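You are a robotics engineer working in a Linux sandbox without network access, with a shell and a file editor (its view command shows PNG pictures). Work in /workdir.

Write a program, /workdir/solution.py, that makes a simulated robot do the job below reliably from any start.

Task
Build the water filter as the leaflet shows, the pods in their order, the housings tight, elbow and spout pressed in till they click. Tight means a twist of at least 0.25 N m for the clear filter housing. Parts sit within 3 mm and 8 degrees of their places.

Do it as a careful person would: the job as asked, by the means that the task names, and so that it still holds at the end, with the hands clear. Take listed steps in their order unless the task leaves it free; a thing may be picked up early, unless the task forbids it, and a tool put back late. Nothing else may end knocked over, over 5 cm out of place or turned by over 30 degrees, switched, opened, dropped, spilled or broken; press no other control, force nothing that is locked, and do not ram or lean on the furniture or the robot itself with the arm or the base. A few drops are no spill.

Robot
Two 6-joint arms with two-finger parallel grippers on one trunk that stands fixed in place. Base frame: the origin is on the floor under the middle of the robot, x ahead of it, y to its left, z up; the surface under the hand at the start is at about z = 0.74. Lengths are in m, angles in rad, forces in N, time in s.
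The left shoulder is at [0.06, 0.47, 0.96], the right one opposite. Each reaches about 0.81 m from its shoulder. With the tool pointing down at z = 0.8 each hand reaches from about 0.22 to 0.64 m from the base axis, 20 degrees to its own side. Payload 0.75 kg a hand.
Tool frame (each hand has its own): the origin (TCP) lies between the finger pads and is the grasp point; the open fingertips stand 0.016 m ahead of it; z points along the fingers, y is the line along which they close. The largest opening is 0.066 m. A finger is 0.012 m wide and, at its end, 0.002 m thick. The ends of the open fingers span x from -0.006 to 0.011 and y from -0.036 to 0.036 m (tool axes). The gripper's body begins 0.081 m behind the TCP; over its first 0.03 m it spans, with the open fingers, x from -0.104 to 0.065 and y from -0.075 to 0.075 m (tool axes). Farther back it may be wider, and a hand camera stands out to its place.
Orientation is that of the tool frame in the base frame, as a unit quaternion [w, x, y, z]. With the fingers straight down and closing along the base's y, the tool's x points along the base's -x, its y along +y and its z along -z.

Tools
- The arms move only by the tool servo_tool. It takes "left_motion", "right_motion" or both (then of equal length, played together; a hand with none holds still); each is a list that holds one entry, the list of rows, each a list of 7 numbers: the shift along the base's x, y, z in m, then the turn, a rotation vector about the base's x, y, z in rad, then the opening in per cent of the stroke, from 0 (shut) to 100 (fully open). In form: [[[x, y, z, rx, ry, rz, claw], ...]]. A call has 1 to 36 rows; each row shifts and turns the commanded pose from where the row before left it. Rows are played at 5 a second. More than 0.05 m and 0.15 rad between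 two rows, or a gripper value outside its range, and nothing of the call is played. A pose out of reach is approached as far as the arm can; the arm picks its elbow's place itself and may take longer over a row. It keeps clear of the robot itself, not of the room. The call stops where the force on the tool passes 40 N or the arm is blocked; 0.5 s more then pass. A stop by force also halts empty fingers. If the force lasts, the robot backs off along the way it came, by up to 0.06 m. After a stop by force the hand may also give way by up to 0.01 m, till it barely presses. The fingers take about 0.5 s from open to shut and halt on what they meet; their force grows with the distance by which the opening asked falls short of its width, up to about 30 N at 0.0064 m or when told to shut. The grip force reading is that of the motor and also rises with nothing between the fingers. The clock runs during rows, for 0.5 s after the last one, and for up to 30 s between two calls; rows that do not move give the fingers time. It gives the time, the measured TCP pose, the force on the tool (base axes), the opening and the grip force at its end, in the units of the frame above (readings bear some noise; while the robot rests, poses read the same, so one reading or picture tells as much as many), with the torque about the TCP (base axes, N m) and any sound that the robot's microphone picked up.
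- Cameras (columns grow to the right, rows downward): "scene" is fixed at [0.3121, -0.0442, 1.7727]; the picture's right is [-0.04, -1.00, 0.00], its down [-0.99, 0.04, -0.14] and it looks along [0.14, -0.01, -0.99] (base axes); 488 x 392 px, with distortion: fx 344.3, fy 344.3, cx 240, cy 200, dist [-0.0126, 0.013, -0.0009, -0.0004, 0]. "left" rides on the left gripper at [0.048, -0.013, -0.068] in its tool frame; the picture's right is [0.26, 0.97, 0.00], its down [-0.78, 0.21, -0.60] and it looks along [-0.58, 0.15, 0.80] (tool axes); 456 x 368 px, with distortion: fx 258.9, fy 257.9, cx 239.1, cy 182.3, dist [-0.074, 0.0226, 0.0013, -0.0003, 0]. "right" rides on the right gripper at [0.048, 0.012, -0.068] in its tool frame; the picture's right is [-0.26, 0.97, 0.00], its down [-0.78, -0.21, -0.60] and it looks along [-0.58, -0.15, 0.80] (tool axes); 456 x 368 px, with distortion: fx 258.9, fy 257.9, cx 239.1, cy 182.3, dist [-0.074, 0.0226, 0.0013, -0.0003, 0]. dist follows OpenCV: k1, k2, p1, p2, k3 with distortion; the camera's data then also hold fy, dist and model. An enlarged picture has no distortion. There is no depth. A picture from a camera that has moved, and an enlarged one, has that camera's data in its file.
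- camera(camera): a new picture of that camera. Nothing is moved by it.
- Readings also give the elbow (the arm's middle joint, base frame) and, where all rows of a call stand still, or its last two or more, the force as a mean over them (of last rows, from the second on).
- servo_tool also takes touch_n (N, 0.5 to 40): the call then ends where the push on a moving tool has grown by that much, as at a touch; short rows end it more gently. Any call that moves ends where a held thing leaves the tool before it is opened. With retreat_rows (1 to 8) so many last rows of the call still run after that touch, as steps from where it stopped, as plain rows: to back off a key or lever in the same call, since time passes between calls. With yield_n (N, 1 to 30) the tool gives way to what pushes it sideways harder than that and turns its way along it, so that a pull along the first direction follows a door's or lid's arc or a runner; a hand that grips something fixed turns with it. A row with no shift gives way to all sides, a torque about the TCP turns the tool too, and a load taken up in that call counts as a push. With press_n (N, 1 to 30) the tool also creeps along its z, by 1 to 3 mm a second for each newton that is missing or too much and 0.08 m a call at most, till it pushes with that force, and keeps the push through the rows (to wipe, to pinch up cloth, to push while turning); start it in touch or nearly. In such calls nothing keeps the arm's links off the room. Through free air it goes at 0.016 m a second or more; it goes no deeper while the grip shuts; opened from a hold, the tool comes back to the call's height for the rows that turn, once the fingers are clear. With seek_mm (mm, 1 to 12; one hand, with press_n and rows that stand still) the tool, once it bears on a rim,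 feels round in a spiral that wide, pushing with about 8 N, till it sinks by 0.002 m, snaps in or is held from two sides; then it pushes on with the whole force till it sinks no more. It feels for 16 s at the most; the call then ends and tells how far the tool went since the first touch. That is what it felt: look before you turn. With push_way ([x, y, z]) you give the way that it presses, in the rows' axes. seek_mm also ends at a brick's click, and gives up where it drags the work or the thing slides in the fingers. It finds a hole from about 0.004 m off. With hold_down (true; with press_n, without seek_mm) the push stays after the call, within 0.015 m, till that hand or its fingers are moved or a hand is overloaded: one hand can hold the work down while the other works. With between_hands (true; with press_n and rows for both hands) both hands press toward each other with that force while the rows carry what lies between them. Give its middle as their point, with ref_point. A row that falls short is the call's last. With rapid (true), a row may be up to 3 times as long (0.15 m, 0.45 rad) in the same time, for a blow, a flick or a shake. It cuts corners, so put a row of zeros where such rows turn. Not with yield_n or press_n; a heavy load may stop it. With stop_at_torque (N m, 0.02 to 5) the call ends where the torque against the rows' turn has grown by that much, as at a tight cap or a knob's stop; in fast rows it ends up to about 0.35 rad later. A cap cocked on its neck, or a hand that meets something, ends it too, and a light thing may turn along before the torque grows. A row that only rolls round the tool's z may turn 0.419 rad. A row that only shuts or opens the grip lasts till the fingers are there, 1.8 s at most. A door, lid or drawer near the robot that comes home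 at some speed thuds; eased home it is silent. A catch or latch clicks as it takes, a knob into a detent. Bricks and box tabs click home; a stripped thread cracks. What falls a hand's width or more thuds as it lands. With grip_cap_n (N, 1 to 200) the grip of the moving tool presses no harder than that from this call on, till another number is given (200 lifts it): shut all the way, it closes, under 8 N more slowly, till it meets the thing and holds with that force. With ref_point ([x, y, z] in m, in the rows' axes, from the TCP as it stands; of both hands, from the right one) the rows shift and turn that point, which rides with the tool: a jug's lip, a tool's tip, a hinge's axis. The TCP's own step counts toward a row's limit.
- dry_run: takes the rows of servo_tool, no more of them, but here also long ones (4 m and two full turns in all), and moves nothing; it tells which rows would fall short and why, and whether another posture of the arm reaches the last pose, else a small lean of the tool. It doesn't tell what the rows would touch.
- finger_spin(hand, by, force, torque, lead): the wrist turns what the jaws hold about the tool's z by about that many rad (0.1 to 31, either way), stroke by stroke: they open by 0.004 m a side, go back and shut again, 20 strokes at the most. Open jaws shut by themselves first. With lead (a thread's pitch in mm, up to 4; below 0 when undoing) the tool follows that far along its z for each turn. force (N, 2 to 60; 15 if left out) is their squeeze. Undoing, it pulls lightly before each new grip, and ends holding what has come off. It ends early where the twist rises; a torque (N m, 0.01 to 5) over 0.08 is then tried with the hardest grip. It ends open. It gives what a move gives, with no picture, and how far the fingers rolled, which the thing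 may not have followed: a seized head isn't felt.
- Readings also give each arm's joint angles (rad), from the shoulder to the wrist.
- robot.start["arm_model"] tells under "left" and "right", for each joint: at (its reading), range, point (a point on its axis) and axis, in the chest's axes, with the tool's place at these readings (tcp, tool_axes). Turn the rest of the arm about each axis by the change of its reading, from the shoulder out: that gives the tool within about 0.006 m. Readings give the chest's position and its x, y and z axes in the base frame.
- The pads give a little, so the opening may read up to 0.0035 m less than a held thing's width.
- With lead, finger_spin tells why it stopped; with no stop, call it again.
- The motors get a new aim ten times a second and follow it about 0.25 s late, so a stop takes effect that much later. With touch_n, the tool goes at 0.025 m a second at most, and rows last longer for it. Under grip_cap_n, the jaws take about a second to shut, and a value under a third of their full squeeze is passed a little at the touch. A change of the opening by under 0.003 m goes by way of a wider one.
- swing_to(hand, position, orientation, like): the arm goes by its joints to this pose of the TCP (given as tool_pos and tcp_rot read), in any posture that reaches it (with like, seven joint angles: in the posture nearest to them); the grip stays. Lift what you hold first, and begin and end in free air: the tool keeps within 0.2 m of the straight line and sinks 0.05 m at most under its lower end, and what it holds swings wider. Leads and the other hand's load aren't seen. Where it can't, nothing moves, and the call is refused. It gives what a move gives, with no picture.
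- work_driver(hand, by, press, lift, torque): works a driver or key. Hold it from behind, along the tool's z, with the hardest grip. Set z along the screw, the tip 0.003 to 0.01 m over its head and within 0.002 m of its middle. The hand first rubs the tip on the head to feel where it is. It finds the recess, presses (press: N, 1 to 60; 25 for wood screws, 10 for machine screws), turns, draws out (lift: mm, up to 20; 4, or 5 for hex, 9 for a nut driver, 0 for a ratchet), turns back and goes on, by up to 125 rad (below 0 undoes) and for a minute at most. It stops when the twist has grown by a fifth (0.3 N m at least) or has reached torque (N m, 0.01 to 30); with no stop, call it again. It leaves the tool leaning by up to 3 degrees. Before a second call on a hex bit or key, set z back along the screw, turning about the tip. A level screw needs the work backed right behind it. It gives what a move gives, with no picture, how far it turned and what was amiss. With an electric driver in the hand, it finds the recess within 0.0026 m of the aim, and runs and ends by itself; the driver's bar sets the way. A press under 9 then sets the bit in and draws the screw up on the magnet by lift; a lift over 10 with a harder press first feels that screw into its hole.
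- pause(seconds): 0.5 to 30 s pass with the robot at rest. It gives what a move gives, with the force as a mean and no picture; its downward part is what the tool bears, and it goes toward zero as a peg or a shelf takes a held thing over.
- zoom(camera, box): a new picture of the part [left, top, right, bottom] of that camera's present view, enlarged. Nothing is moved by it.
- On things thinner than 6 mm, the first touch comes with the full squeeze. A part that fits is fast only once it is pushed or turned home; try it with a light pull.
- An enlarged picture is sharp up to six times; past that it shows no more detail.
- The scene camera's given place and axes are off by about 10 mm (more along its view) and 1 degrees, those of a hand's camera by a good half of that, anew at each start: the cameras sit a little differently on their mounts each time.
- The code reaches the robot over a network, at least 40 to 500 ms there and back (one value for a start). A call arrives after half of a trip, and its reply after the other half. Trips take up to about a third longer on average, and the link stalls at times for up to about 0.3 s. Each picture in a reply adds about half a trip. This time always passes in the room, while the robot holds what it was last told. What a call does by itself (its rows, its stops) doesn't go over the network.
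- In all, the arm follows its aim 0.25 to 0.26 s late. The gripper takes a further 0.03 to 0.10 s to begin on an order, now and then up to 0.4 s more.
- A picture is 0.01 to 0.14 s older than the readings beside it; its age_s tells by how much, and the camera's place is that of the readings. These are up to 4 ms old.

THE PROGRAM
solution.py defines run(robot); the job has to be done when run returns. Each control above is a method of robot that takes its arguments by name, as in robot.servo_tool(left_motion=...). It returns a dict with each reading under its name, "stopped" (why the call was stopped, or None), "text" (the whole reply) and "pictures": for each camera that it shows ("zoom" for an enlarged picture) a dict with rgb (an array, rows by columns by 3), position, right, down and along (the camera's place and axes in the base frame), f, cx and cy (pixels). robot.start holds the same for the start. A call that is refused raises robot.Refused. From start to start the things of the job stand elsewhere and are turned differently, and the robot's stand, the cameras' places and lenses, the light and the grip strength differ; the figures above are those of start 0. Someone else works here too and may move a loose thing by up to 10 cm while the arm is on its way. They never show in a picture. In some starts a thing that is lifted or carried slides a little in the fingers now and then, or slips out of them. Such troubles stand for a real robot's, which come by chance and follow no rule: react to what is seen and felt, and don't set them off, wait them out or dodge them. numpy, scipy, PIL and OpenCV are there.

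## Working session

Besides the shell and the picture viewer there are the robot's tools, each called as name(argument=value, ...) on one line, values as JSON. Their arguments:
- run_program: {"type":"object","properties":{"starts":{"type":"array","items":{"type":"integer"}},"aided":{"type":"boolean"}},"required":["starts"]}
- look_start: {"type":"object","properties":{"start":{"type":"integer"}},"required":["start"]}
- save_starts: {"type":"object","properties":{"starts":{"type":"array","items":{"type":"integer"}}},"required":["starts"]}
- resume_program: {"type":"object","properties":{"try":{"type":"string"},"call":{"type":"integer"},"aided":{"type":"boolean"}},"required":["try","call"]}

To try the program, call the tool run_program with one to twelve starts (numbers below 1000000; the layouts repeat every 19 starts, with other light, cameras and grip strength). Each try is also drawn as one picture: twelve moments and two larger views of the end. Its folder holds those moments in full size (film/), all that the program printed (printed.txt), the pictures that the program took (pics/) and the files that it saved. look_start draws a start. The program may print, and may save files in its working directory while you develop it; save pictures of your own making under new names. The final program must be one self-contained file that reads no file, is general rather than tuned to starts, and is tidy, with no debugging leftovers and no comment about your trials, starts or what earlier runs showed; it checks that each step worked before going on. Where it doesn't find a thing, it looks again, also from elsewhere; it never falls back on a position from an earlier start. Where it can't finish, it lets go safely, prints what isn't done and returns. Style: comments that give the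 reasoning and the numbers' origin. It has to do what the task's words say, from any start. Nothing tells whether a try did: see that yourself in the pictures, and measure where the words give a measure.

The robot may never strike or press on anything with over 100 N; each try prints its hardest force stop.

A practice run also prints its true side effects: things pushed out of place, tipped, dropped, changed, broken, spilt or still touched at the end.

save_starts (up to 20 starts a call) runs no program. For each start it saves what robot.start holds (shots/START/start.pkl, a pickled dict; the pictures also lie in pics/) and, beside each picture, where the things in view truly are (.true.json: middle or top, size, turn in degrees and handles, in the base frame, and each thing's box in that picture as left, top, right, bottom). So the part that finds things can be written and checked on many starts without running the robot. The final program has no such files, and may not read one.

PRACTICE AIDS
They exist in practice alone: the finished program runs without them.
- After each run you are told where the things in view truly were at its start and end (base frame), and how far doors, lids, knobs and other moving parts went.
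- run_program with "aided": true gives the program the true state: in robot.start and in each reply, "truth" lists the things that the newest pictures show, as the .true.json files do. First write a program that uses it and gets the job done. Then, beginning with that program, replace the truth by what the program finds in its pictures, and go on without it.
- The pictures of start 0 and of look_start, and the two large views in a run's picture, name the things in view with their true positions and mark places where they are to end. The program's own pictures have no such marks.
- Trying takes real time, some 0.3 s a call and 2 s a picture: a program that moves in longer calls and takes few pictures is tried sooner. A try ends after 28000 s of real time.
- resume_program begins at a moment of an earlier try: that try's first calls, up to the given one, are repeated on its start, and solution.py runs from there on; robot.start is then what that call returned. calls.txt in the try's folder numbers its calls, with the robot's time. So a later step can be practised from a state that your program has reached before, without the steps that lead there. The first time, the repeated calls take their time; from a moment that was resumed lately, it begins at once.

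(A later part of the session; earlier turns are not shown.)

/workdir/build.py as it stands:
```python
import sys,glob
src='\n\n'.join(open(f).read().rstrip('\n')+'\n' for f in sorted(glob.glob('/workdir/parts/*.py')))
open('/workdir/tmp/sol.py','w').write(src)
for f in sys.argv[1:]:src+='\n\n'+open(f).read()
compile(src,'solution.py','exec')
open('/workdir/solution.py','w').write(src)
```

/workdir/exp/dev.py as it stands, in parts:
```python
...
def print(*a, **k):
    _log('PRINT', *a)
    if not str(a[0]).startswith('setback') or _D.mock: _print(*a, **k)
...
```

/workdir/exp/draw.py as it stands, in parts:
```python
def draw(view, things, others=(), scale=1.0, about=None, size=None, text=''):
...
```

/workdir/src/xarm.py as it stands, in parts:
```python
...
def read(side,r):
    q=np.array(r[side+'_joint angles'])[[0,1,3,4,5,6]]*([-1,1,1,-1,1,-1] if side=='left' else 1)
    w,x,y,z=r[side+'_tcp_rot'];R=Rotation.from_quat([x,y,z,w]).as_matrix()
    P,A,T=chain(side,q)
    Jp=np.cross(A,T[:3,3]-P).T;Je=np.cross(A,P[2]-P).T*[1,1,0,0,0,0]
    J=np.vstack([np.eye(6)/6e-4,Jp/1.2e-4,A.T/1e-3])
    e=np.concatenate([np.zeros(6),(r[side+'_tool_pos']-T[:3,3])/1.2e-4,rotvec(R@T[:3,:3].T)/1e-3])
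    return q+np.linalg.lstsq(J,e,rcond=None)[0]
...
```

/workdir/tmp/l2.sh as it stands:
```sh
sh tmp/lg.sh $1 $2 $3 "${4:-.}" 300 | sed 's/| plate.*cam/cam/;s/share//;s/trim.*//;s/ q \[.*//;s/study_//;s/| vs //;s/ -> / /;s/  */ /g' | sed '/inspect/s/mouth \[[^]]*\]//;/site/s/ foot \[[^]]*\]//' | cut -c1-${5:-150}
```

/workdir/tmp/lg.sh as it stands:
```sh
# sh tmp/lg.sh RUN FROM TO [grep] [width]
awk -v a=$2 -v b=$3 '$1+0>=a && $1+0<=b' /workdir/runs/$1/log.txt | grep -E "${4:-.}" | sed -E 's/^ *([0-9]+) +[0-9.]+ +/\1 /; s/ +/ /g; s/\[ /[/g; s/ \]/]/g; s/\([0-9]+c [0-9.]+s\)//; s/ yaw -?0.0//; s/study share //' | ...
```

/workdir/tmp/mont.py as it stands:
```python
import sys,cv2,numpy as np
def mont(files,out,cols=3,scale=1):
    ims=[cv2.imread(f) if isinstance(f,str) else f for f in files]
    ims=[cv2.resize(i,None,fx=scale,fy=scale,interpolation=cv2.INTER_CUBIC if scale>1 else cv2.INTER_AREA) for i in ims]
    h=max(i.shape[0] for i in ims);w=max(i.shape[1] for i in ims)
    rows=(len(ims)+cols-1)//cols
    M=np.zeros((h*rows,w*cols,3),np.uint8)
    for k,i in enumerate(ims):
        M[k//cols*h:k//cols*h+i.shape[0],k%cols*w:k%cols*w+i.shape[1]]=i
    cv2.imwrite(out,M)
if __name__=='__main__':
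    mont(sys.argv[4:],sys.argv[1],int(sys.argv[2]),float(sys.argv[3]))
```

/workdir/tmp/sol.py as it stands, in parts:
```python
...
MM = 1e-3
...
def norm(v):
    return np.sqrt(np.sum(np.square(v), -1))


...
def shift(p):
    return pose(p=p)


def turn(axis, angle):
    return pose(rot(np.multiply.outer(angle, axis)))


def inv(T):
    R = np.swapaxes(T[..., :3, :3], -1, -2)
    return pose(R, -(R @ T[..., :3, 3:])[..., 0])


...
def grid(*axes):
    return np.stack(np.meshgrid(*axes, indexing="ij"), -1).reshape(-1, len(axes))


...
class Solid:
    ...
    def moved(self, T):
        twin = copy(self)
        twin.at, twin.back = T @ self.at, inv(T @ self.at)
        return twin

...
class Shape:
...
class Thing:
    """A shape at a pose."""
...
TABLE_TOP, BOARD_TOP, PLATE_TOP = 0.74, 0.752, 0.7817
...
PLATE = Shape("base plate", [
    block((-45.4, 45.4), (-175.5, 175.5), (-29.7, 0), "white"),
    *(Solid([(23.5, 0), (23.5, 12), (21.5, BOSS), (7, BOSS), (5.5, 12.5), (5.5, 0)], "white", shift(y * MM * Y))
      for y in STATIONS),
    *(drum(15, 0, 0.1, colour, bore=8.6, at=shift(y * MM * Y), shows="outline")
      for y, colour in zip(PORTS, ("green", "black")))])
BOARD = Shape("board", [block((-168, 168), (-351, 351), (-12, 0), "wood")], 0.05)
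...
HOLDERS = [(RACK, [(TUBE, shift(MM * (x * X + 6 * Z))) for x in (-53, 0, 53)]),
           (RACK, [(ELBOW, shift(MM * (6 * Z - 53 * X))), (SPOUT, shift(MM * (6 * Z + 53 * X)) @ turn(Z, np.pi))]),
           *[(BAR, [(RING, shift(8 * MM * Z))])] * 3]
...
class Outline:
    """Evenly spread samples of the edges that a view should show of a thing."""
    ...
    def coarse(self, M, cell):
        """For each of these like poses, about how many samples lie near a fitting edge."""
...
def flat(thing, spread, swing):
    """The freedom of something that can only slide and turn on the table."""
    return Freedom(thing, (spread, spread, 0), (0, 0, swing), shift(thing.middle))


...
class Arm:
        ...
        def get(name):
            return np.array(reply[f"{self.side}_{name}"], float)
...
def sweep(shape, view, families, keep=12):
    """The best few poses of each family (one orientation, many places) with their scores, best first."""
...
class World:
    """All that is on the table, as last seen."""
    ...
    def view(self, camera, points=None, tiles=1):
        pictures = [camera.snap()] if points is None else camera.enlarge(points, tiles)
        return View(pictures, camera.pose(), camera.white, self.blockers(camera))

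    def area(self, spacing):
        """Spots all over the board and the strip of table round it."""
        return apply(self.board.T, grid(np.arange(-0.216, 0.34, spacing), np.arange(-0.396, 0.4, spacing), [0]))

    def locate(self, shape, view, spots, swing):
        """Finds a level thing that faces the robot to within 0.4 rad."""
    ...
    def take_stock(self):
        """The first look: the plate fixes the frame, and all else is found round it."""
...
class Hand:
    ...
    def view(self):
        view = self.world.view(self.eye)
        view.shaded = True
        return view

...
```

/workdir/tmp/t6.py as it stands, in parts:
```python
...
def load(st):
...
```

```bash
cd /workdir; for s in 30 31 34 36 37; do echo == $s; n=$(grep -m1 snap_in runs/029_start$s/log.txt | awk '{print $1}'); sh tmp/l2.sh 029_start$s $((n-16)) 1500 'snap_in|twist|HEARD|press ->|inspect|PRINT' 120 | sed 's/ d\[.*tilt/ tilt/' | cut -c1-95; done
```

```text
== 30
1008 inspect True [0.57] | elbow tilt 1.2  foot [0.5 0.3 1.2] yaw -0.8 
1008 snap_in elbow elbow@[560. 118. 786.] t1
1017 twist 1 off [-1.7 -0.8 1.] 0.6deg Mz -0.05 F [11.7 -6.9 -3.8] 
1024 HEARD : snap
1027 press ['snap'] 
1031 inspect True [0.57] | elbow tilt 0.9  foot [0.2 0.3 0.] yaw 0.8 
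1070 inspect True [0.7] | spout tilt 2.3  foot [1. 0.2 1.1] yaw 0.8 
1070 snap_in spout spout@[540. -191. 838.] t2
1079 twist -1 off [-0.1 0.3 -0.4] 0.4deg Mz 0.15 F [11.5 2.8 -3.2] 
1086 HEARD : snap
1089 press ['snap'] 
1093 inspect True [0.69] | spout tilt 0.3  foot [0.4 0. -0.7] yaw 0.5 
== 31
1097 inspect True [0.55] | elbow tilt 1.3  foot [0.3 0.6 1.2] yaw -0.4 
1097 snap_in elbow elbow@[536. 98. 786.] t1
1105 twist 0 off [-0.2 0.4 -0.3] 0.2deg Mz -0.05 F [11. -5.7 -2.2] 
1112 HEARD : snap
1116 press ['snap'] 
1120 inspect True [0.58] | elbow tilt 1.1  foot [0.1 0.6 0.] 
1156 inspect True [0.69] | spout tilt 2.5  foot [1.1 0.3 0.5] yaw -0.9 
1156 snap_in spout spout@[514. -209. 837.] t3
1164 twist 1 off [-0.2 -0.7 -1.4] 0.4deg Mz -0.11 F [-2.7 0. 0.5] 
1169 HEARD : snap
1172 press ['snap'] 
1176 inspect True [0.63] | spout tilt 0.6  foot [0.6 0.2 -0.8] yaw 1.6 
== 34
980 inspect True [0.56] | elbow tilt 1.2  foot [0.7 0.5 1.1] yaw 19.6 
980 snap_in elbow elbow@[543. 117. 786.] t1
989 twist -20 off [-1.3 -0.9 1.6] 0.5deg Mz 0.07 F [-6.4 3.4 0.6] 
994 HEARD : snap
998 press ['snap'] 
1002 inspect True [0.6] | elbow tilt 1.0  foot [0.4 0.4 -0.1] yaw -0.7 
1039 inspect True [0.63] | spout tilt 2.5  foot [0.5 0.4 1.8] yaw 0.5 
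1039 snap_in spout spout@[524. -186. 838.] t2
1047 twist -1 off [0. 1.2 -1.6] 0.4deg Mz 0.01 F [11.6 3.7 -5.2] 
1056 HEARD : snap
1060 press ['snap'] 
1064 inspect True [0.65] | spout tilt 0.5  foot [-0.8 0.4 2.1] yaw 0.9 
== 36
1000 inspect True [0.55] | elbow tilt 1.0  foot [0.2 0.3 1.2] yaw 1.0 
1000 snap_in elbow elbow@[537. 16. 786.] t1
1008 twist -1 off [-0.5 -1.3 0.1] 0.1deg Mz 0.07 F [-10.1 6.9 2.7] 
1013 HEARD : snap
1017 press ['snap'] 
1021 inspect True [0.57] | elbow tilt 0.8  foot [0.3 0.2 -0.1] yaw 0.3 
1059 inspect True [0.68] | spout tilt 2.5  foot [0.5 -0. 1.2] yaw 2.5 
1059 snap_in spout spout@[516. -292. 838.] t2
1067 twist -3 off [0.6 -0.3 0.2] 0.4deg Mz 0.15 F [8.9 -0.2 -3.7] 
1072 HEARD : snap
1075 press ['snap'] 
1079 inspect True [0.7] | spout tilt 0.3  foot [0.1 -0.2 -1.3] yaw 3.0 
== 37
1098 inspect True [0.55] | elbow tilt 1.1  foot [0.6 0.1 1.1] yaw 0.7 
1098 snap_in elbow elbow@[538. 45. 785.] t1
1106 twist -1 off [-1. -0.9 -1.5] 0.3deg Mz 0.09 F [-10.4 6.2 0.7] 
1111 HEARD : snap
1114 press ['snap'] 
1118 inspect True [0.54] | elbow tilt 1.0  foot [0.6 0.1 -0.1] yaw -0.2 
1158 inspect True [0.65] | spout tilt 2.0  foot [0.6 0.5 0.] yaw -0.2 
1158 snap_in spout spout@[517. -263. 838.] t2
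1167 twist 0 off [-0.5 0.7 -1.5] 0.2deg Mz -0.04 F [-1.8 -0.7 1.1] 
1173 HEARD : snap
1176 press ['snap'] 
1180 inspect True [0.61] | spout tilt 0.8  foot [0.5 0.6 -1.1] yaw 0.8 
```

```bash
cd /workdir; cat runs/*/log.txt | grep HEARD | sed 's/.*HEARD//' | sort | uniq -c; grep -l "heard" runs/*/log.txt | head; grep -h "heard" runs/0[01]*/log.txt | sed 's/.*heard/heard/' | cut -c1-60 | sort | uniq -c; ls runs/029_start35; grep -n "^ *106[4-7]" runs/029_start35/calls.txt | cut -c1-200
```

```text
      9  : pop
     25  : snap
      1  : thud
      1  : thud stopped in row 11 (right hand): the held thing left t
runs/018_start0/log.txt
      1 heard: pop
      1 heard: snap
calls.txt
ck_0060.pkl
ck_0092.pkl
ck_0123.pkl
ck_0160.pkl
ck_0191.pkl
ck_0223.pkl
ck_0255.pkl
ck_0288.pkl
ck_0327.pkl
ck_0367.pkl
ck_0403.pkl
ck_0437.pkl
ck_0476.pkl
ck_0511.pkl
ck_0544.pkl
ck_0581.pkl
ck_0615.pkl
ck_0705.pkl
ck_0800.pkl
ck_0921.pkl
ck_1016.pkl
film
film.png
log.txt
pics
printed.txt
solution.py
v
1064:1064 1663.0 s servo_tool
1065:1065 1664.2 s servo_tool
1066:1066 1665.2 s servo_tool
1067:1067 1665.3 s camera
```

```bash
cd /workdir; head -8 runs/029_start41/log.txt | cut -c1-200; ls runs/029_start41/pics | head -24; cat tmp/ts.py | head -30; cat parts/45_cameras.py | sed -n 1,45p
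```

```text
   7    5.7 PRINT setback: the rack is not to be seen
   8   13.0 grip -> w 66.0 (1c 0.0s)
  10   16.2 travel -> off [-3.4 -1.4 -2.1] 0.8deg q [-0.4 -0.3  2.3  0.8  1.3 -1.8] (1c 0.0s)
  15   16.2 calibrate L
  34   51.6  calibrate -> 0.23 [10.  28.8  1.4] [-11.2   5.3   0.9  -5.1  24.  -16.6] (0c 5.0s)
  35   59.9 travel -> off [-0.4  0.  -0.7] 0.9deg q [ 0.3 -0.4  2.4 -0.8  1.1  1.7] (1c 0.0s)
  35   59.9 calibrate R
  54   88.3  calibrate -> 0.32 [-12.8  28.6  -2. ] [-23.1  -2.1   1.6  35.6 -32.7  -6.8] (0c 4.9s)
000_left.json
000_left.png
000_right.json
000_right.png
000_scene.json
000_scene.png
004_scene.json
004_scene.png
005_zoom.json
005_zoom.png
006_zoom.json
006_zoom.png
007_zoom.json
007_zoom.png
008_zoom.json
008_zoom.png
013_scene.json
013_scene.png
014_zoom.json
014_zoom.png
015_zoom.json
015_zoom.png
016_zoom.json
016_zoom.png
"""search test on saved first surveys"""
exec(open('/workdir/tmp/dl.py').read())
import json
for st in map(int,sys.argv[1:]):
    fs=sorted(glob.glob(f'runs/0*_start{st}/v/search00[56]*'));fs=[f for f in fs if f.split('/')[1]==fs[-1].split('/')[1]]
    if not fs:continue
    W,views=_load(fs[0]);t0=time.time();W.doubted=[];snd=[]
    for a in W.arms:a.sounds=snd
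    W.fixtures=[t for t in W.fixtures if t.shape not in (TRUNK,WALL)]
    behind = apply(W.plate.T, grid(np.arange(0.07, 0.35, 0.005), np.arange(-0.2, 0.2, 0.005), [-0.04]))
    L=[t for t in W.fixtures if t.shape is LEAFLET][0];L.T=W.locate(Shape('l', LEAFLET.solids + PRINT, 0.05), views[0], behind, 0.025).T
    W.fixtures+=[Thing(TRUNK,np.eye(4)),Thing(WALL,W.board.T)]
    S={};_w=World.weigh
    def w(s,part,v):S[part]=_w(s,part,v);return S[part]
    World.weigh=w;W.find_missing(views);World.weigh=_w
    G=shift(np.array({4:(.05,-.05,0),5:(.05,0,0),14:(.05,0,0),12:(0,-.05,0),17:(0,-.1,0),18:(0,-.1,0)}.get(st%19,(0,0,0)))+[.54807,-.0301,.7817])@inv(W.plate.T)
    T=[t for f in glob.glob(f'shots/{st%19}/pics/*true.json') for v in json.load(open(f)).values() if isinstance(v,list) for t in v];odd=[]
    for p in W.parts:
        m=apply(G,p.middle);K=[x for x in T if all(w in x['name'] for w in p.shape.name.split()) and norm(m-x['centre'])<.04]
        if K and (norm(m-K[0]['centre'])>.0035 or abs(p.tilt/DEG-K[0]['tilt'])>5):odd.append((p.shape.name,((m-K[0]['centre'])*1e3).round().tolist(),round(p.tilt/DEG),K[0]['tilt']))
    false=max([(round(float(s),2),p.shape.name) for p,s in S.items() if all(norm(p.middle-o.middle)>.03 for o in W.parts if o.shape is p.shape)],default=0)
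    print(st,'%.0fs'%(time.time()-t0),[k.name for k in W.missing],odd,'low',[(p.shape.name,round(float(S[p]),2)) for p in W.parts if S.get(p,1)<.55],'false',false,flush=True)
    cv2.imwrite(f'tmp/mock/s{st:02d}.png',draw(views[0],W.things(),scale=760,about=W.board.T[:3,3]+.05*X,size=.8,text=str(st)))
    J=object.__new__(Job);J.world=W;J.sounds=snd;J.hands=[Hand(W,a) for a in W.arms];J.seats=leaflet_seats(W.plate);J._skip=4;_save(J,f'tmp/mock/ck{st}.pkl')
# ---------------------------------------------------------------- cameras

class Camera:
    """The scene camera, or with an arm the one on its gripper."""

    def __init__(self, robot, name, arm=None):
        self.robot, self.name, self.arm = robot, name, arm
        self.whole = robot.start["pictures"][name]
        self.white = whitest([self.whole])
        self.mount = inv(arm.links(arm.q)[2]) @ told_pose(self.whole) if arm else told_pose(self.whole)

    def pose(self):
        return self.arm.tool() @ self.mount if self.arm else self.mount

    def snap(self):
        return self.robot.camera(camera=self.name)["pictures"][self.name]

    def enlarge(self, points, tiles=1):
        """Enlarged pictures, tiles by tiles of them, that together show the points."""
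        whole, p = self.whole, apply(inv(self.pose()), points)
        pixels = whole["f"] * p[:, :2] / np.maximum(p[:, 2:], 0.01) + [whole["cx"], whole["cy"]]
        frame = np.array(np.shape(whole["rgb"])[1::-1])
        low = np.clip(pixels.min(0), 0, frame * 5 / 6)      # past six times there is no more detail
        high = np.clip(pixels.max(0), low + frame / 6, frame)
        size = (high - low + 6 * (tiles - 1)) / tiles
        corners = low + (size - 6) * grid(range(tiles), range(tiles))
        return [self.robot.zoom(camera=self.name, box=[int(v) for v in (*corner, *(corner + size))])["pictures"]["zoom"]
                for corner in corners]

    def calibrate(self, shots, landmarks, others):
        """Finds the errors of the arm's readings from pictures of known things.

        shots holds (joint readings, picture, what blocked the view). The errors are a
        shift of the arm's base, an offset of each joint and the camera's seat on the gripper.
        """
        arm, told = self.arm, self.mount
        self.white = whitest([picture for _, picture, _ in shots])
        views = [View([picture], None, self.white, blockers) for _, picture, blockers in shots]
        readings = np.array([q for q, _, _ in shots])
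        likely = np.array([15, 15, 20, 25, 6, 6, 40, 40, 40, 5, 5, 5, 7, 7, 7]) * 1e-3

        def poses(errors):
            arm.base_error, arm.joint_error, seat = np.split(errors * likely, [3, 9])
            self.mount = told @ nudged(np.eye(4), seat)
            return arm.tool(readings) @ self.mount
```

```bash
cd /workdir; python tmp/mont.py tmp/a.png 2 1.2 runs/029_start41/pics/004_scene.png runs/029_start41/pics/013_scene.png; head -14 runs/029_start41/calls.txt
```

```text
1 2.9 s swing_to
2 5.7 s swing_to
3 6.0 s camera
4 7.8 s zoom
5 8.3 s zoom
6 8.7 s zoom
7 9.1 s zoom
8 13.0 s servo_tool
9 14.8 s servo_tool
10 16.2 s servo_tool
11 16.4 s camera
12 18.3 s zoom
13 18.7 s zoom
14 19.1 s zoom
```

View /workdir/tmp/a.png

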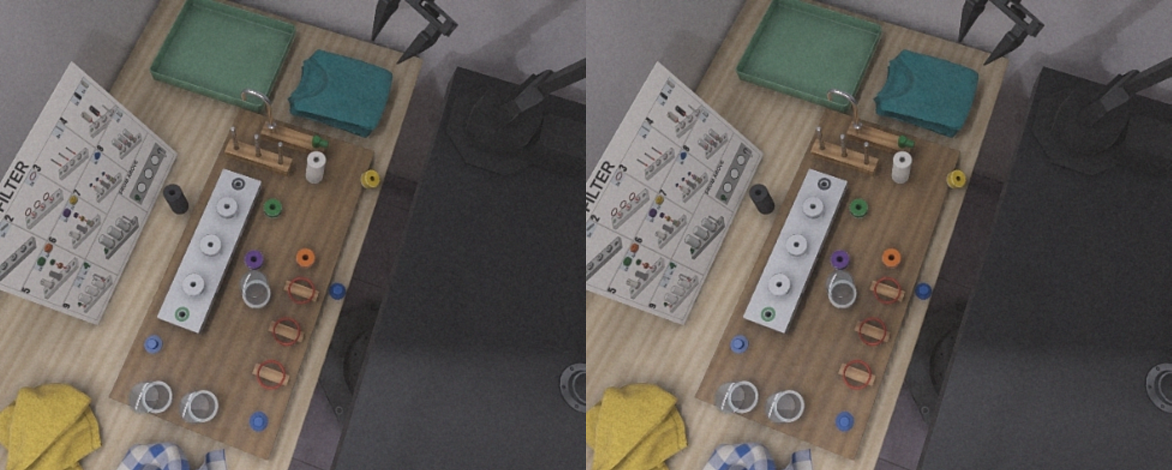

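```bash
cd /workdir; cat runs/029_start41/pics/005_zoom.json | head -c 600; echo; cat runs/029_start41/pics/004_scene.json | head -c 700; echo; cat parts/30_vision.py
```

```text
{"position": [0.3024, 0.1947, 1.7478], "right": [-0.9435, -0.3314, 0.0], "down": [-0.3178, 0.905, -0.2827], "along": [0.0937, -0.2668, -0.9592], "f": 1020.8, "cx": 647.4, "cy": 272.7, "age_s": 0.047}
{"position": [0.3024, 0.1947, 1.7478], "right": [-0.9435, -0.3314, 0.0], "down": [-0.3178, 0.905, -0.2827], "along": [0.0937, -0.2668, -0.9592], "f": 397.0, "cx": 240.0, "cy": 200.0, "fy": 397.0, "dist": [-0.0126, 0.013, -0.0009, -0.0004, 0], "model": "radial", "age_s": 0.094}
# ---------------------------------------------------------------- pictures
# A picture is boiled down to its edge points, each with its direction and the colour
# on its inner side. Things are found by laying their edges onto those.
BINS = 16        # directions that the coarse search tells apart
SKEW = 7.0       # pixels that one radian between two edges' directions is worth
WORTH = 20       # the errors along an outline go together, so it tells no more than this many points


def sample(image, places):
    """The image at places (column, row) between its pixels."""
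    padded = np.resize(places.astype(np.float32), (len(places) // 512 + 1, 512, 2))
    values = cv2.remap(image, padded, None, cv2.INTER_LINEAR, borderMode=cv2.BORDER_REPLICATE)
    return values.reshape((-1,) + image.shape[2:])[:len(places)]


def edge_points(picture):
    """Sight line (at depth 1), normal, strength and the colours behind each edge point."""
    rgb = cv2.GaussianBlur(np.asarray(picture["rgb"], np.float32), (0, 0), 0.8)
    dx, dy = (cv2.Scharr(np.sqrt(rgb + 10), -1, *order) for order in ((1, 0), (0, 1)))
    a, b = (dx * dx - dy * dy).sum(2), 2 * (dx * dy).sum(2)
    slope = np.sqrt(np.hypot(a, b))
    grain = 3.2 * np.quantile(slope[::3, ::3], 0.4) + 0.6
    rows, columns = np.nonzero(slope[3:-3, 3:-3] > 0.7 * grain) + np.array([[3], [3]])
    angle = 0.5 * np.arctan2(*(cv2.GaussianBlur(m, (0, 0), 0.8)[rows, columns] for m in (b, a)))
    place, normal = np.stack([columns, rows], 1), np.stack([np.cos(angle), np.sin(angle)], 1)
    before, here, after = sample(slope, place - normal), slope[rows, columns], sample(slope, place + normal)
    peak = (here > before) & (here >= after)
    normal, here = normal[peak], here[peak]
    place = place[peak] + normal * (0.5 * (before - after)[peak] / ((before + after)[peak] - 2 * here))[:, None]
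    place, normal = np.vstack([place, place]), np.vstack([normal, -normal])
    lens = np.array([[picture["f"], 0, picture["cx"] - 0.5],
                     [0, picture.get("fy", picture["f"]), picture["cy"] - 0.5], [0, 0, 1]])
    height, width = slope.shape
    border = [(3, height / 2), (width - 4, height / 2), (width / 2, 3), (width / 2, height - 4)]
    sight = cv2.undistortPoints(np.vstack([place, border])[:, None], lens,
                                np.array(picture.get("dist", np.zeros(5)), float))[:, 0]
    strength = np.tile(1 / (1 + (grain / here) ** 3), 2)
    return sight[:-4], normal, strength, sample(rgb, place - 2 * normal), sight[-4:]


def whitest(pictures):
    """The colour that a camera gives to white: that of the plate and the leaflet."""
    rgb = np.concatenate([np.reshape(p["rgb"], (-1, 3))[::7] for p in pictures]).astype(float)
    level = rgb.min(1)
    return rgb[(level >= np.quantile(level, 0.95)) & (level <= np.quantile(level, 0.99))].mean(0)


def told_pose(picture):
    U, _, Vt = np.linalg.svd(np.array([picture[axis] for axis in ("right", "down", "along")], float).T)
    return pose(U @ Vt, picture["position"])


def direction_bin(normal):
    return np.rint(np.arctan2(normal[..., 1], normal[..., 0]) * (BINS / 2 / np.pi)).astype(np.int32) % BINS


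def remembered(method):
    def recall(self, *key):
        if key not in self.memo:
            self.memo[key] = method(self, *key)
        return self.memo[key]
    return recall


class View:
    """The edges in one or more pictures taken from the pose T, and the things that may block the sight."""
    shaded = False      # in the hand's own shadow, a dark edge may be of any colour

    def __init__(self, pictures, T, white, blockers):
        self.pictures, self.T, self.blockers, self.f = pictures, T, blockers, pictures[0]["f"]
        sight, self.normal, self.strength, rgb, border = map(np.concatenate, zip(*map(edge_points, pictures)))
        self.place, self.low, self.high = self.f * sight, self.f * border.min(0), self.f * border.max(0)
        self.hsv = cv2.cvtColor((rgb / white).astype(np.float32)[None], cv2.COLOR_RGB2HSV)[0].T
        self.memo = {}

    def news(self, earlier):
        """This view without the edges that an earlier one from the same place had too."""
        new = copy(self)
        apart = earlier.tinted(0)[0].query(np.c_[self.place * earlier.f / self.f, SKEW * self.normal])[0]
        new.strength, new.memo = self.strength * (apart > 1.6), {}
        return new

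    @remembered
    def tinted(self, colour):
        """The edge points that bound that colour: a search tree over place and direction, and their weights."""
        hue, tolerance, *ranges = list(COLOURS.values())[colour]
        weight = np.clip(1.8 - np.abs((self.hsv[0] - hue + 180) % 360 - 180) / tolerance, 0, 1)
        for value, low, high in zip(self.hsv[1:], ranges[::2], ranges[1::2]):
            weight = weight * np.clip(0.5 + np.minimum(value - low, high - value) / 0.14, 0, 1)
        if self.shaded:
            weight = np.maximum(weight, 0.8 * np.clip((0.55 - self.hsv[2]) / 0.2, 0, 1))
        weight = weight * self.strength
        keep = weight > 0.2
        points = np.vstack([np.hstack([self.place, SKEW * self.normal])[keep], [0, 0, SKEW, 0]])
        return cKDTree(points, balanced_tree=False), np.append(weight[keep], 0)

    @remembered
    def response(self, colour, cell):
        """By direction, row and column of cells that many pixels wide: is such an edge about?"""
        tree, weight = self.tinted(colour)
        size = ((self.high - self.low) / cell).astype(int) + 1
        column, row = np.clip((tree.data[:, :2] - self.low) / cell, 0, size - 1).astype(int).T
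        table = np.zeros((BINS, size[1], size[0]), np.uint8)
        order = np.argsort(weight)
        table[direction_bin(tree.data[order, 2:]), row[order], column[order]] = 127 * weight[order]
        table = np.maximum(table, np.maximum(np.roll(table, 1, 0), np.roll(table, -1, 0)) // 4 * 3)
        cross = cv2.getStructuringElement(cv2.MORPH_CROSS, (3, 3))
        table = np.stack([plane // 2 + cv2.dilate(plane, cross) // 2 + cv2.dilate(plane, None) for plane in table])
        # Where edges run every way, as in print, a hit means little.
        table -= np.minimum(table, np.minimum(np.roll(table, BINS // 4, 0), np.roll(table, -BINS // 4, 0)) // 2)
        table[:, [0, -1]] = table[:, :, [0, -1]] = 0
        return table

    def hidden(self, points, things, own=None):
        """Walks from each point toward the camera and tells whether it runs into something."""
        steps = 0.012 * (1.07 ** np.arange(1, 30) - 1)
        steps = np.r_[steps, np.arange(0.08, min(0.95, norm(self.T[:3, 3] - points).max(initial=0)), 0.009)]
        sight = self.T[:3, 3] - points
        walked = np.minimum(steps, norm(sight)[:, None] - 0.02)
        walk = (points[:, None] + walked[..., None] * unit(sight)[:, None]).reshape(-1, 3)
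        # What a thing rests on or sits against must not hide the edge where they meet.
        leeway = np.minimum(0.15 * walked.ravel() - 3 * MM, 1.0 * MM)
        blocked = np.zeros(len(walk), bool)
        for thing, index, distance in nearby(walk, things, MM, opaque=True):
            blocked[index] |= distance < (-0.15 * MM if thing is own else leeway[index])
        return blocked.reshape(walked.shape).any(1)


class Outline:
    """Evenly spread samples of the edges that a view should show of a thing."""

    def __init__(self, thing, view, others=(), most=260):
        self.thing, self.view = thing, view
        self.edges, self.colours = thing.shape.edges(apply(inv(thing.T), view.T[:3, 3]))
        place, normal, depth = self.project()
        inside = np.flatnonzero(np.all((place > view.low) & (place < view.high), 1) & (depth > 0.03))
        for cell in 3 * 1.3 ** np.arange(14):
            key = np.c_[place // cell, direction_bin(normal) // 4, self.colours] @ [1e7, 1e3, 1e2, 1]
            keep = inside[np.unique(key[inside], return_index=True)[1]]
            if len(keep) <= most:
                break
        blockers = {thing, *others, *view.blockers} if others else {thing}
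        keep = keep[~view.hidden(apply(thing.T, self.edges[keep, 0]), blockers, thing)]
        self.edges, self.colours = self.edges[keep], self.colours[keep]

    def pixels(self, M):
        """Columns, rows and depths of the samples, for poses M in the camera's frame."""
        points = np.c_[self.edges[:, 0], np.ones(len(self.edges))].T.astype(np.float32)
        x, y, z = (M[..., row, :].astype(np.float32) @ points for row in range(3))
        z = np.maximum(z, 0.01)
        return x / z * np.float32(self.view.f), y / z * np.float32(self.view.f), z

    def project(self):
        """Pixel, outward normal and depth of each sample."""
        M = inv(self.view.T) @ self.thing.T
        *place, depth = self.pixels(M)
        way, out = (v[:2] - v[2] * place / self.view.f for v in M[:3, :3] @ self.edges[:, 1:].transpose(1, 2, 0))
        side = np.sign(way[1] * out[0] - way[0] * out[1])
        return np.stack(place, 1), unit(np.stack([side * way[1], -side * way[0]], 1)), depth

    def coarse(self, M, cell):
        """For each of these like poses, about how many samples lie near a fitting edge."""
        columns, rows, _ = self.pixels(M)
        bins, total = direction_bin(self.project()[1]), np.zeros(len(M))
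        for colour in set(self.colours):
            table, own = self.view.response(colour, cell), self.colours == colour
            index = bins[own]
            for values, low, size in zip((rows, columns), self.view.low[::-1], table.shape[1:]):
                index = index * size + np.clip((values[:, own] - float(low)) / cell, 0, size - 1).astype(np.int32)
            total += table.take(index).sum(1) / 254
        return total

    def match(self, slack=1.0):
        """Each sample's weight as a match, its distance from that edge, and how that grows with a push."""
        place, normal, depth = self.project()
        # The shapes are good to about 0.4 mm, the edge points to about a pixel.
        tolerance = np.hypot(1.3, 0.4 * MM * self.view.f / depth)
        weight, miss = np.zeros((2, len(place)))
        for colour in set(self.colours):
            (tree, weights), own = self.view.tinted(colour), self.colours == colour
            index = tree.query(np.c_[place[own], SKEW * normal[own]])[1]
            gap, skew = place[own] - tree.data[index, :2], normal[own] - tree.data[index, 2:] / SKEW
            miss[own] = np.sum(gap * normal[own], 1)
            apart = np.hypot(miss[own], 0.4 * norm(gap)) / (slack * tolerance[own])
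            weight[own] = weights[index] * np.exp(-0.5 * (apart ** 2 + (norm(skew) / 0.4) ** 2))
        slope = np.c_[self.view.f * normal, -np.sum(normal * place, 1)] / depth[:, None] @ self.view.T[:3, :3].T
        return weight, miss / tolerance, slope / tolerance[:, None]


class Freedom:
    """How far a thing or a view may be from where it is taken to be; its riders move with it.

    The spreads (m, rad) hold along the axes of frame, and the turns are about its origin.
    """

    def __init__(self, subject, shifts, turns, frame=None, riders=()):
        self.movers = [subject, *riders]
        self.frame = shift(subject.T[:3, 3]) if frame is None else frame
        self.spread = np.r_[np.broadcast_to(shifts, 3), np.broadcast_to(turns, 3)]
        self.used = np.zeros(6)     # in units of the spreads
        self.knowledge = np.eye(6)  # inverse covariance of that

    def change(self, used):
        new, old = (self.frame @ nudged(np.eye(4), amount * self.spread) for amount in (used, self.used))
        return new @ inv(old)

    def use(self, used):
        for mover in self.movers:
            mover.T = self.change(used) @ mover.T
        self.used = used

    def sense(self, outline):
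        return (outline.thing in self.movers) - (outline.view in self.movers)

    def effect(self, outline, slope):
        """How the misses of an outline change with each of the six."""
        pivot = apply(self.frame, self.used[:3] * self.spread[:3])
        lever = apply(outline.thing.T, outline.edges[:, 0]) - pivot
        R = self.frame[:3, :3]
        return self.sense(outline) * np.c_[slope @ R, np.cross(lever, slope) @ R] * self.spread

    def roam(self, outlines, trials=900):
        """Tries poses all over the spread, then ever closer round the best of them, and refines the last few."""
        outlines = [o for o in outlines if self.sense(o) and len(o.edges)]
        if not outlines:
            return

        def seen_at(outline, used):
            change = self.change(used)
            return inv(outline.view.T) @ (change if self.sense(outline) > 0 else inv(change)) @ outline.thing.T
        moved = [np.stack(o.pixels(seen_at(o, self.used + np.eye(7, 6)))[:2], -1) for o in outlines]
        blur = [norm(np.median(norm(places[:6] - places[6]), 1)) for places in moved]
        motion = np.hstack([(places[:6] - places[6]).reshape(6, -1) for places in moved])
        metric = np.linalg.qr(motion.T, "r").T / np.sqrt(motion.shape[1] / 2)    # turns a change into pixels
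        dice, best, width = np.random.default_rng(0), self.used[None], 1.3
        while width * max(blur) > 3:
            tried = best[np.arange(trials) % len(best)] + width * dice.normal(size=(trials, 6)) * (self.spread > 0)
            tried = np.vstack([best, tried])
            score = sum(o.coarse(seen_at(o, tried), 2 ** round(np.log2(max(2, pixels * width / 6))))
                        for o, pixels in zip(outlines, blur))
            score = score / sum(len(o.edges) for o in outlines) - 0.003 * np.sum(tried ** 2, 1)
            best, width = tried[peaks(score, tried @ metric, max(2, 0.2 * width * max(blur)), 12)], 0.5 * width
        outcomes = []
        for start in [self.used, *best[:4]]:
            self.use(start)
            refine([self], outlines, (2.5, 1.7, 1.2))
            outcomes.append((sum(o.match()[0].sum() for o in outlines) - 0.3 * self.used @ self.used, self.used))
        self.use(max(outcomes, key=lambda pair: pair[0])[1])


def peaks(scores, places, apart, most):
    """The numbers of the best scores whose places are that far apart."""
    scores, found = np.array(scores, float), []
    while len(found) < most and scores.max() > -np.inf:
        found.append(scores.argmax())
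        scores[norm(places - places[found[-1]]) < apart] = -np.inf
    return found


def flat(thing, spread, swing):
    """The freedom of something that can only slide and turn on the table."""
    return Freedom(thing, (spread, spread, 0), (0, 0, swing), shift(thing.middle))


def refine(freedoms, outlines, slacks):
    """Gauss-Newton steps on the edges' misses, with ever less slack in matching them."""
    for slack in slacks:
        used = np.concatenate([freedom.used for freedom in freedoms])
        knowledge, pull = np.eye(len(used)), used.copy()
        for outline in outlines:
            weight, miss, slope = outline.match(slack)
            weight = weight / (1 + weight.sum() / WORTH)
            J = np.hstack([freedom.effect(outline, slope) for freedom in freedoms])
            knowledge += J.T * weight @ J
            pull += J.T @ (weight * miss)
        for k, (freedom, new) in enumerate(zip(freedoms, (used - np.linalg.solve(knowledge, pull)).reshape(-1, 6))):
            freedom.use(new)
            freedom.knowledge = knowledge[6 * k:6 * k + 6, 6 * k:6 * k + 6]


def fit(freedoms, things, views, others=(), roam=True):
    """Moves what is free till the things' edges lie on those in the views.

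    Gives, for each thing, the share of its edges that were found.
    """
    def outlines(most):
        return [Outline(thing, view, [*things, *others], most) for thing in things for view in views]
    if roam:
        rough = outlines(160)
        for freedom in freedoms:
            freedom.roam(rough)
    fine = outlines(300)
    refine(freedoms, fine, (1.7, 1.3, 1, 1) if roam else (2.5, 2, 1.5, 1.2, 1, 1))
    found = {thing: np.concatenate([o.match()[0] for o in fine if o.thing is thing]) for thing in things}
    return [found[thing].sum() / (len(found[thing]) + 6) for thing in things]


def best_fit(thing, views, others, guesses):
    """Fits a thing from each guess, a change of height and a freedom; gives the best share.

    The first guess is the likely one, so the others have to do clearly better.
    """
    start, outcomes = thing.T, []
    for rise, freedom in guesses:
        thing.T = shift(rise * Z) @ start
        share = fit([freedom], [thing], views, others)[0]
        outcomes.append((share - 0.05 * bool(outcomes), share, thing.T))
    _, share, thing.T = max(outcomes, key=lambda outcome: outcome[0])
    return share
```

```bash
cd /workdir; cat > tmp/stock.py <<'E'
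"""replays take_stock from a run's first pictures: python tmp/stock.py RUN..."""
exec(open('/workdir/tmp/dl.py').read())
import json
def pic(f):
    p=json.load(open(f[:-4]+'.json'));p['rgb']=cv2.imread(f)[...,::-1].copy();return p
for run in sys.argv[1:]:
    run,_,skip=run.partition(':')
    fs=[f for f in sorted(glob.glob(f'runs/{run}/pics/0[0-9][0-9]_*.png')) if '000_' not in f][int(skip or 0):]
    it=iter(fs)
    class R:
        start={'pictures':{c:pic(f'runs/{run}/pics/000_{c}.png') for c in('scene','left','right')}}
        def camera(s,camera):return {'pictures':{camera:pic(next(it))}}
        def zoom(s,**k):return {'pictures':{'zoom':pic(next(it))}}
    W=World(R(),[]);out=[]
    _l=World.locate
    def loc(s,shape,*a):
        global fit
        f0=fit;sh=[]
        def f(fr,th,*a,**k):
            r=f0(fr,th,*a,**k);sh.append((round(float(r[0]),2),th[0].T[:2,3]));return r
        fit=f
        try:return _l(s,shape,*a)
        finally:
            fit=f0;b=max(sh,key=lambda x:x[0]);k=[x[0] for x in sh].index(b[0]);o=max([x[0] for x in sh if norm(x[1]-b[1])>.01],default=0)
            out.append('%s %.2f/%.2f#%d'%(shape.name[:5],b[0],o,k))
            if os.environ.get('V'):print(shape.name,[(x,(p*1e3).round().tolist()) for x,p in sh])
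    World.locate=loc
    try:W.take_stock()
    except Setback as e:out.append(str(e))
    World.locate=_l
    print(run,*out,flush=True)
E
python build.py; V=1 python tmp/stock.py 029_start41 029_start41:5 | cut -c1-250 | grep -v '^bar\|^board\|^base\|^leaf'
```

```text
rack [(0.69, [527.0, -241.0]), (0.67, [527.0, -241.0]), (0.67, [527.0, -241.0]), (0.67, [527.0, -242.0]), (0.2, [511.0, -208.0]), (0.19, [527.0, -208.0]), (0.2, [512.0, -209.0]), (0.27, [525.0, -229.0])]
rack [(0.23, [490.0, -241.0]), (0.13, [355.0, 56.0]), (0.17, [459.0, -282.0]), (0.22, [456.0, -276.0]), (0.19, [462.0, -290.0]), (0.22, [491.0, -241.0]), (0.23, [491.0, -241.0]), (0.15, [535.0, -208.0])]
029_start41 base  0.56/0.30#1 board 0.51/0.50#7 leafl 0.77/0.52#0 rack 0.69/0.27#0 rack 0.23/0.22#0 the rack is not to be seen
rack [(0.71, [527.0, -241.0]), (0.68, [526.0, -241.0]), (0.69, [527.0, -241.0]), (0.67, [527.0, -241.0]), (0.65, [527.0, -241.0]), (0.2, [510.0, -208.0]), (0.19, [526.0, -209.0]), (0.22, [522.0, -221.0])]
rack [(0.26, [534.0, -276.0]), (0.26, [490.0, -276.0]), (0.22, [501.0, -276.0]), (0.23, [468.0, -276.0]), (0.25, [534.0, -276.0]), (0.24, [495.0, -276.0]), (0.19, [476.0, -276.0]), (0.21, [500.0, -276.0])]
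029_start41 base  0.55/0.35#1 board 0.51/0.50#7 leafl 0.75/0.00#0 rack 0.71/0.22#0 rack 0.26/0.26#0 the rack is not to be seen
```

```bash
cd /workdir; cat > tmp/t.py <<'E'
import sys;sys.argv=['x','029_start41']
exec(open('tmp/stock.py').read())
it=iter(fs[1:]);v=W.view(W.camera,W.area(.03),2)
shape,contents=HOLDERS[1]
S=Shape('r',shape.solids + [solid.moved(T) for kind, T in contents for solid in kind.solids])
t=Thing(S,W.fixtures[-1].T@shift([-.0585,-.07,0]));print(t.T[:3,3]*1e3,W.board.T[:3,3]*1e3,W.plate.T[:3,3]*1e3)
print(fit([flat(t,4*MM,.05)],[t],[v]),t.T[:3,3]*1e3)
o=Outline(t,v,most=70);print(o.coarse(inv(v.T)@t.T[None],4)/(len(o.edges)+6)*100)
r=sweep(S,v,(shift(W.area(.006))@turn(Z,y) for y in np.arange(-.4,.41,.1)),4);print([(round(float(s),2),(T[:2,3]*1e3).round().tolist()) for s,T in r[:20]])
cv2.imwrite('tmp/a.png',np.hstack([draw(v,x,scale=600,about=t.T[:3,3]+.03*Z,size=.3) for x in ([],[t,W.board])]))
E
python tmp/t.py
```

```text
029_start41 base  0.56/0.30#1 board 0.51/0.50#7 leafl 0.77/0.52#0 rack 0.69/0.27#0 rack 0.23/0.22#0 the rack is not to be seen
[ 467.3 -310.8  752. ] [456.6 117.3 752. ] [545.3  -6.7 781.7]
[np.float64(0.5308175567805751)] [ 465.7 -310.3  752. ]
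[49.]
[(0.37, [529.0, -244.0]), (0.33, [529.0, -244.0]), (0.31, [529.0, -244.0]), (0.29, [493.0, -243.0]), (0.29, [530.0, -238.0]), (0.28, [348.0, 59.0]), (0.28, [530.0, -208.0]), (0.28, [463.0, -279.0]), (0.27, [457.0, -267.0]), (0.27, [493.0, -249.0]), (0.26, [494.0, -237.0]), (0.26, [457.0, -279.0]), (0.26, [494.0, -237.0]), (0.26, [359.0, 23.0]), (0.26, [493.0, -249.0]), (0.26, [493.0, -273.0]), (0.26, [494.0, -237.0]), (0.26, [359.0, 29.0]), (0.26, [530.0, -208.0]), (0.25, [370.0, 329.0])]
```

View /workdir/tmp/a.png

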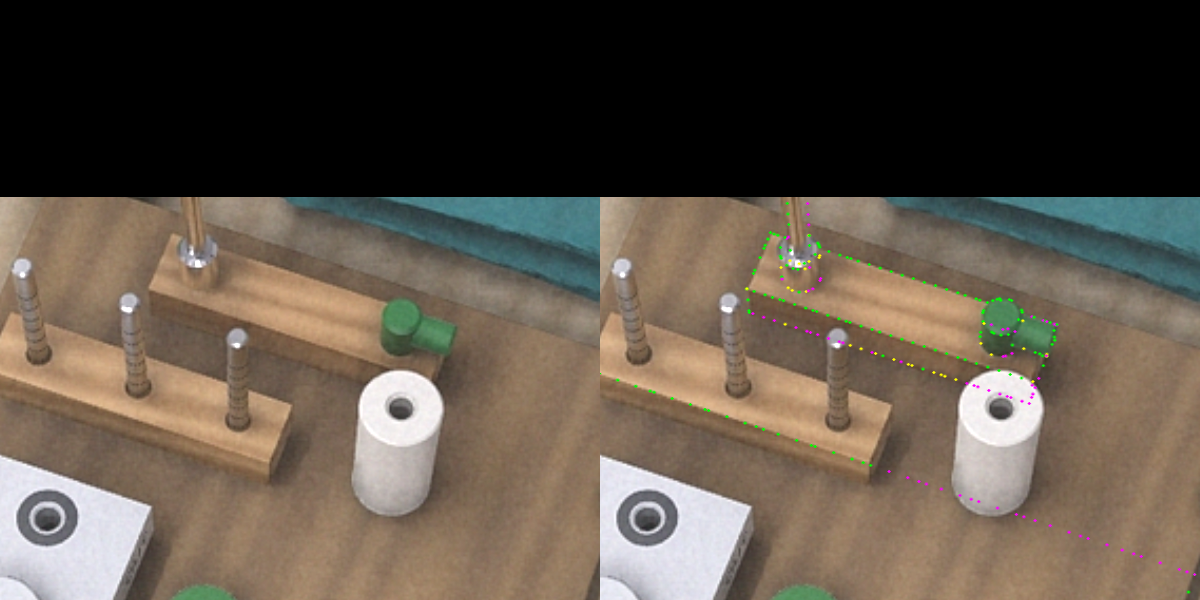

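```bash
cd /workdir; cat > tmp/t.py <<'E'
import sys;sys.argv=['x','029_start41']
exec(open('tmp/stock.py').read())
W2=World(R(),[]);it=iter(fs);v=W2.view(W2.camera)
reach = grid(np.arange(0.25, 0.8, 0.008), np.arange(-0.45, 0.45, 0.008), [PLATE_TOP])
p=W2.locate(PLATE,v,reach,.05);b=W2.locate(BOARD,v,reach+(BOARD_TOP-PLATE_TOP)*Z,.03)
t=Thing(BOARD,p.T@shift([-.091,0,-.0297]));print(fit([flat(t,4*MM,.015)],[t],[v]),t.T[:3,3]*1e3,b.T[:3,3]*1e3)
r=sweep(BOARD,v,(shift(reach-.0297*Z)@turn(Z,y) for y in np.arange(-.4,.41,.03)),4);print([(round(float(s),2),(T[:2,3]*1e3).round().tolist()) for s,T in r[:12]])
cv2.imwrite('tmp/a.png',np.hstack([draw(v,x,scale=600,about=t.T[:3,3]+.03*Z,size=.95) for x in ([b],[t])]))
E
python tmp/t.py
```

```text
029_start41 base  0.56/0.30#1 board 0.51/0.50#7 leafl 0.77/0.52#0 rack 0.69/0.27#0 rack 0.23/0.22#0 the rack is not to be seen
[np.float64(0.4981099356667937)] [454.4  -3.4 752. ] [456.5 118.2 752. ]
[(0.59, [458.0, -2.0]), (0.57, [458.0, -2.0]), (0.56, [458.0, -2.0]), (0.49, [450.0, -2.0]), (0.46, [458.0, 6.0]), (0.45, [450.0, 22.0]), (0.45, [458.0, 22.0]), (0.44, [458.0, 118.0]), (0.44, [458.0, 126.0]), (0.42, [450.0, -74.0]), (0.42, [458.0, 54.0]), (0.41, [458.0, 22.0])]
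```

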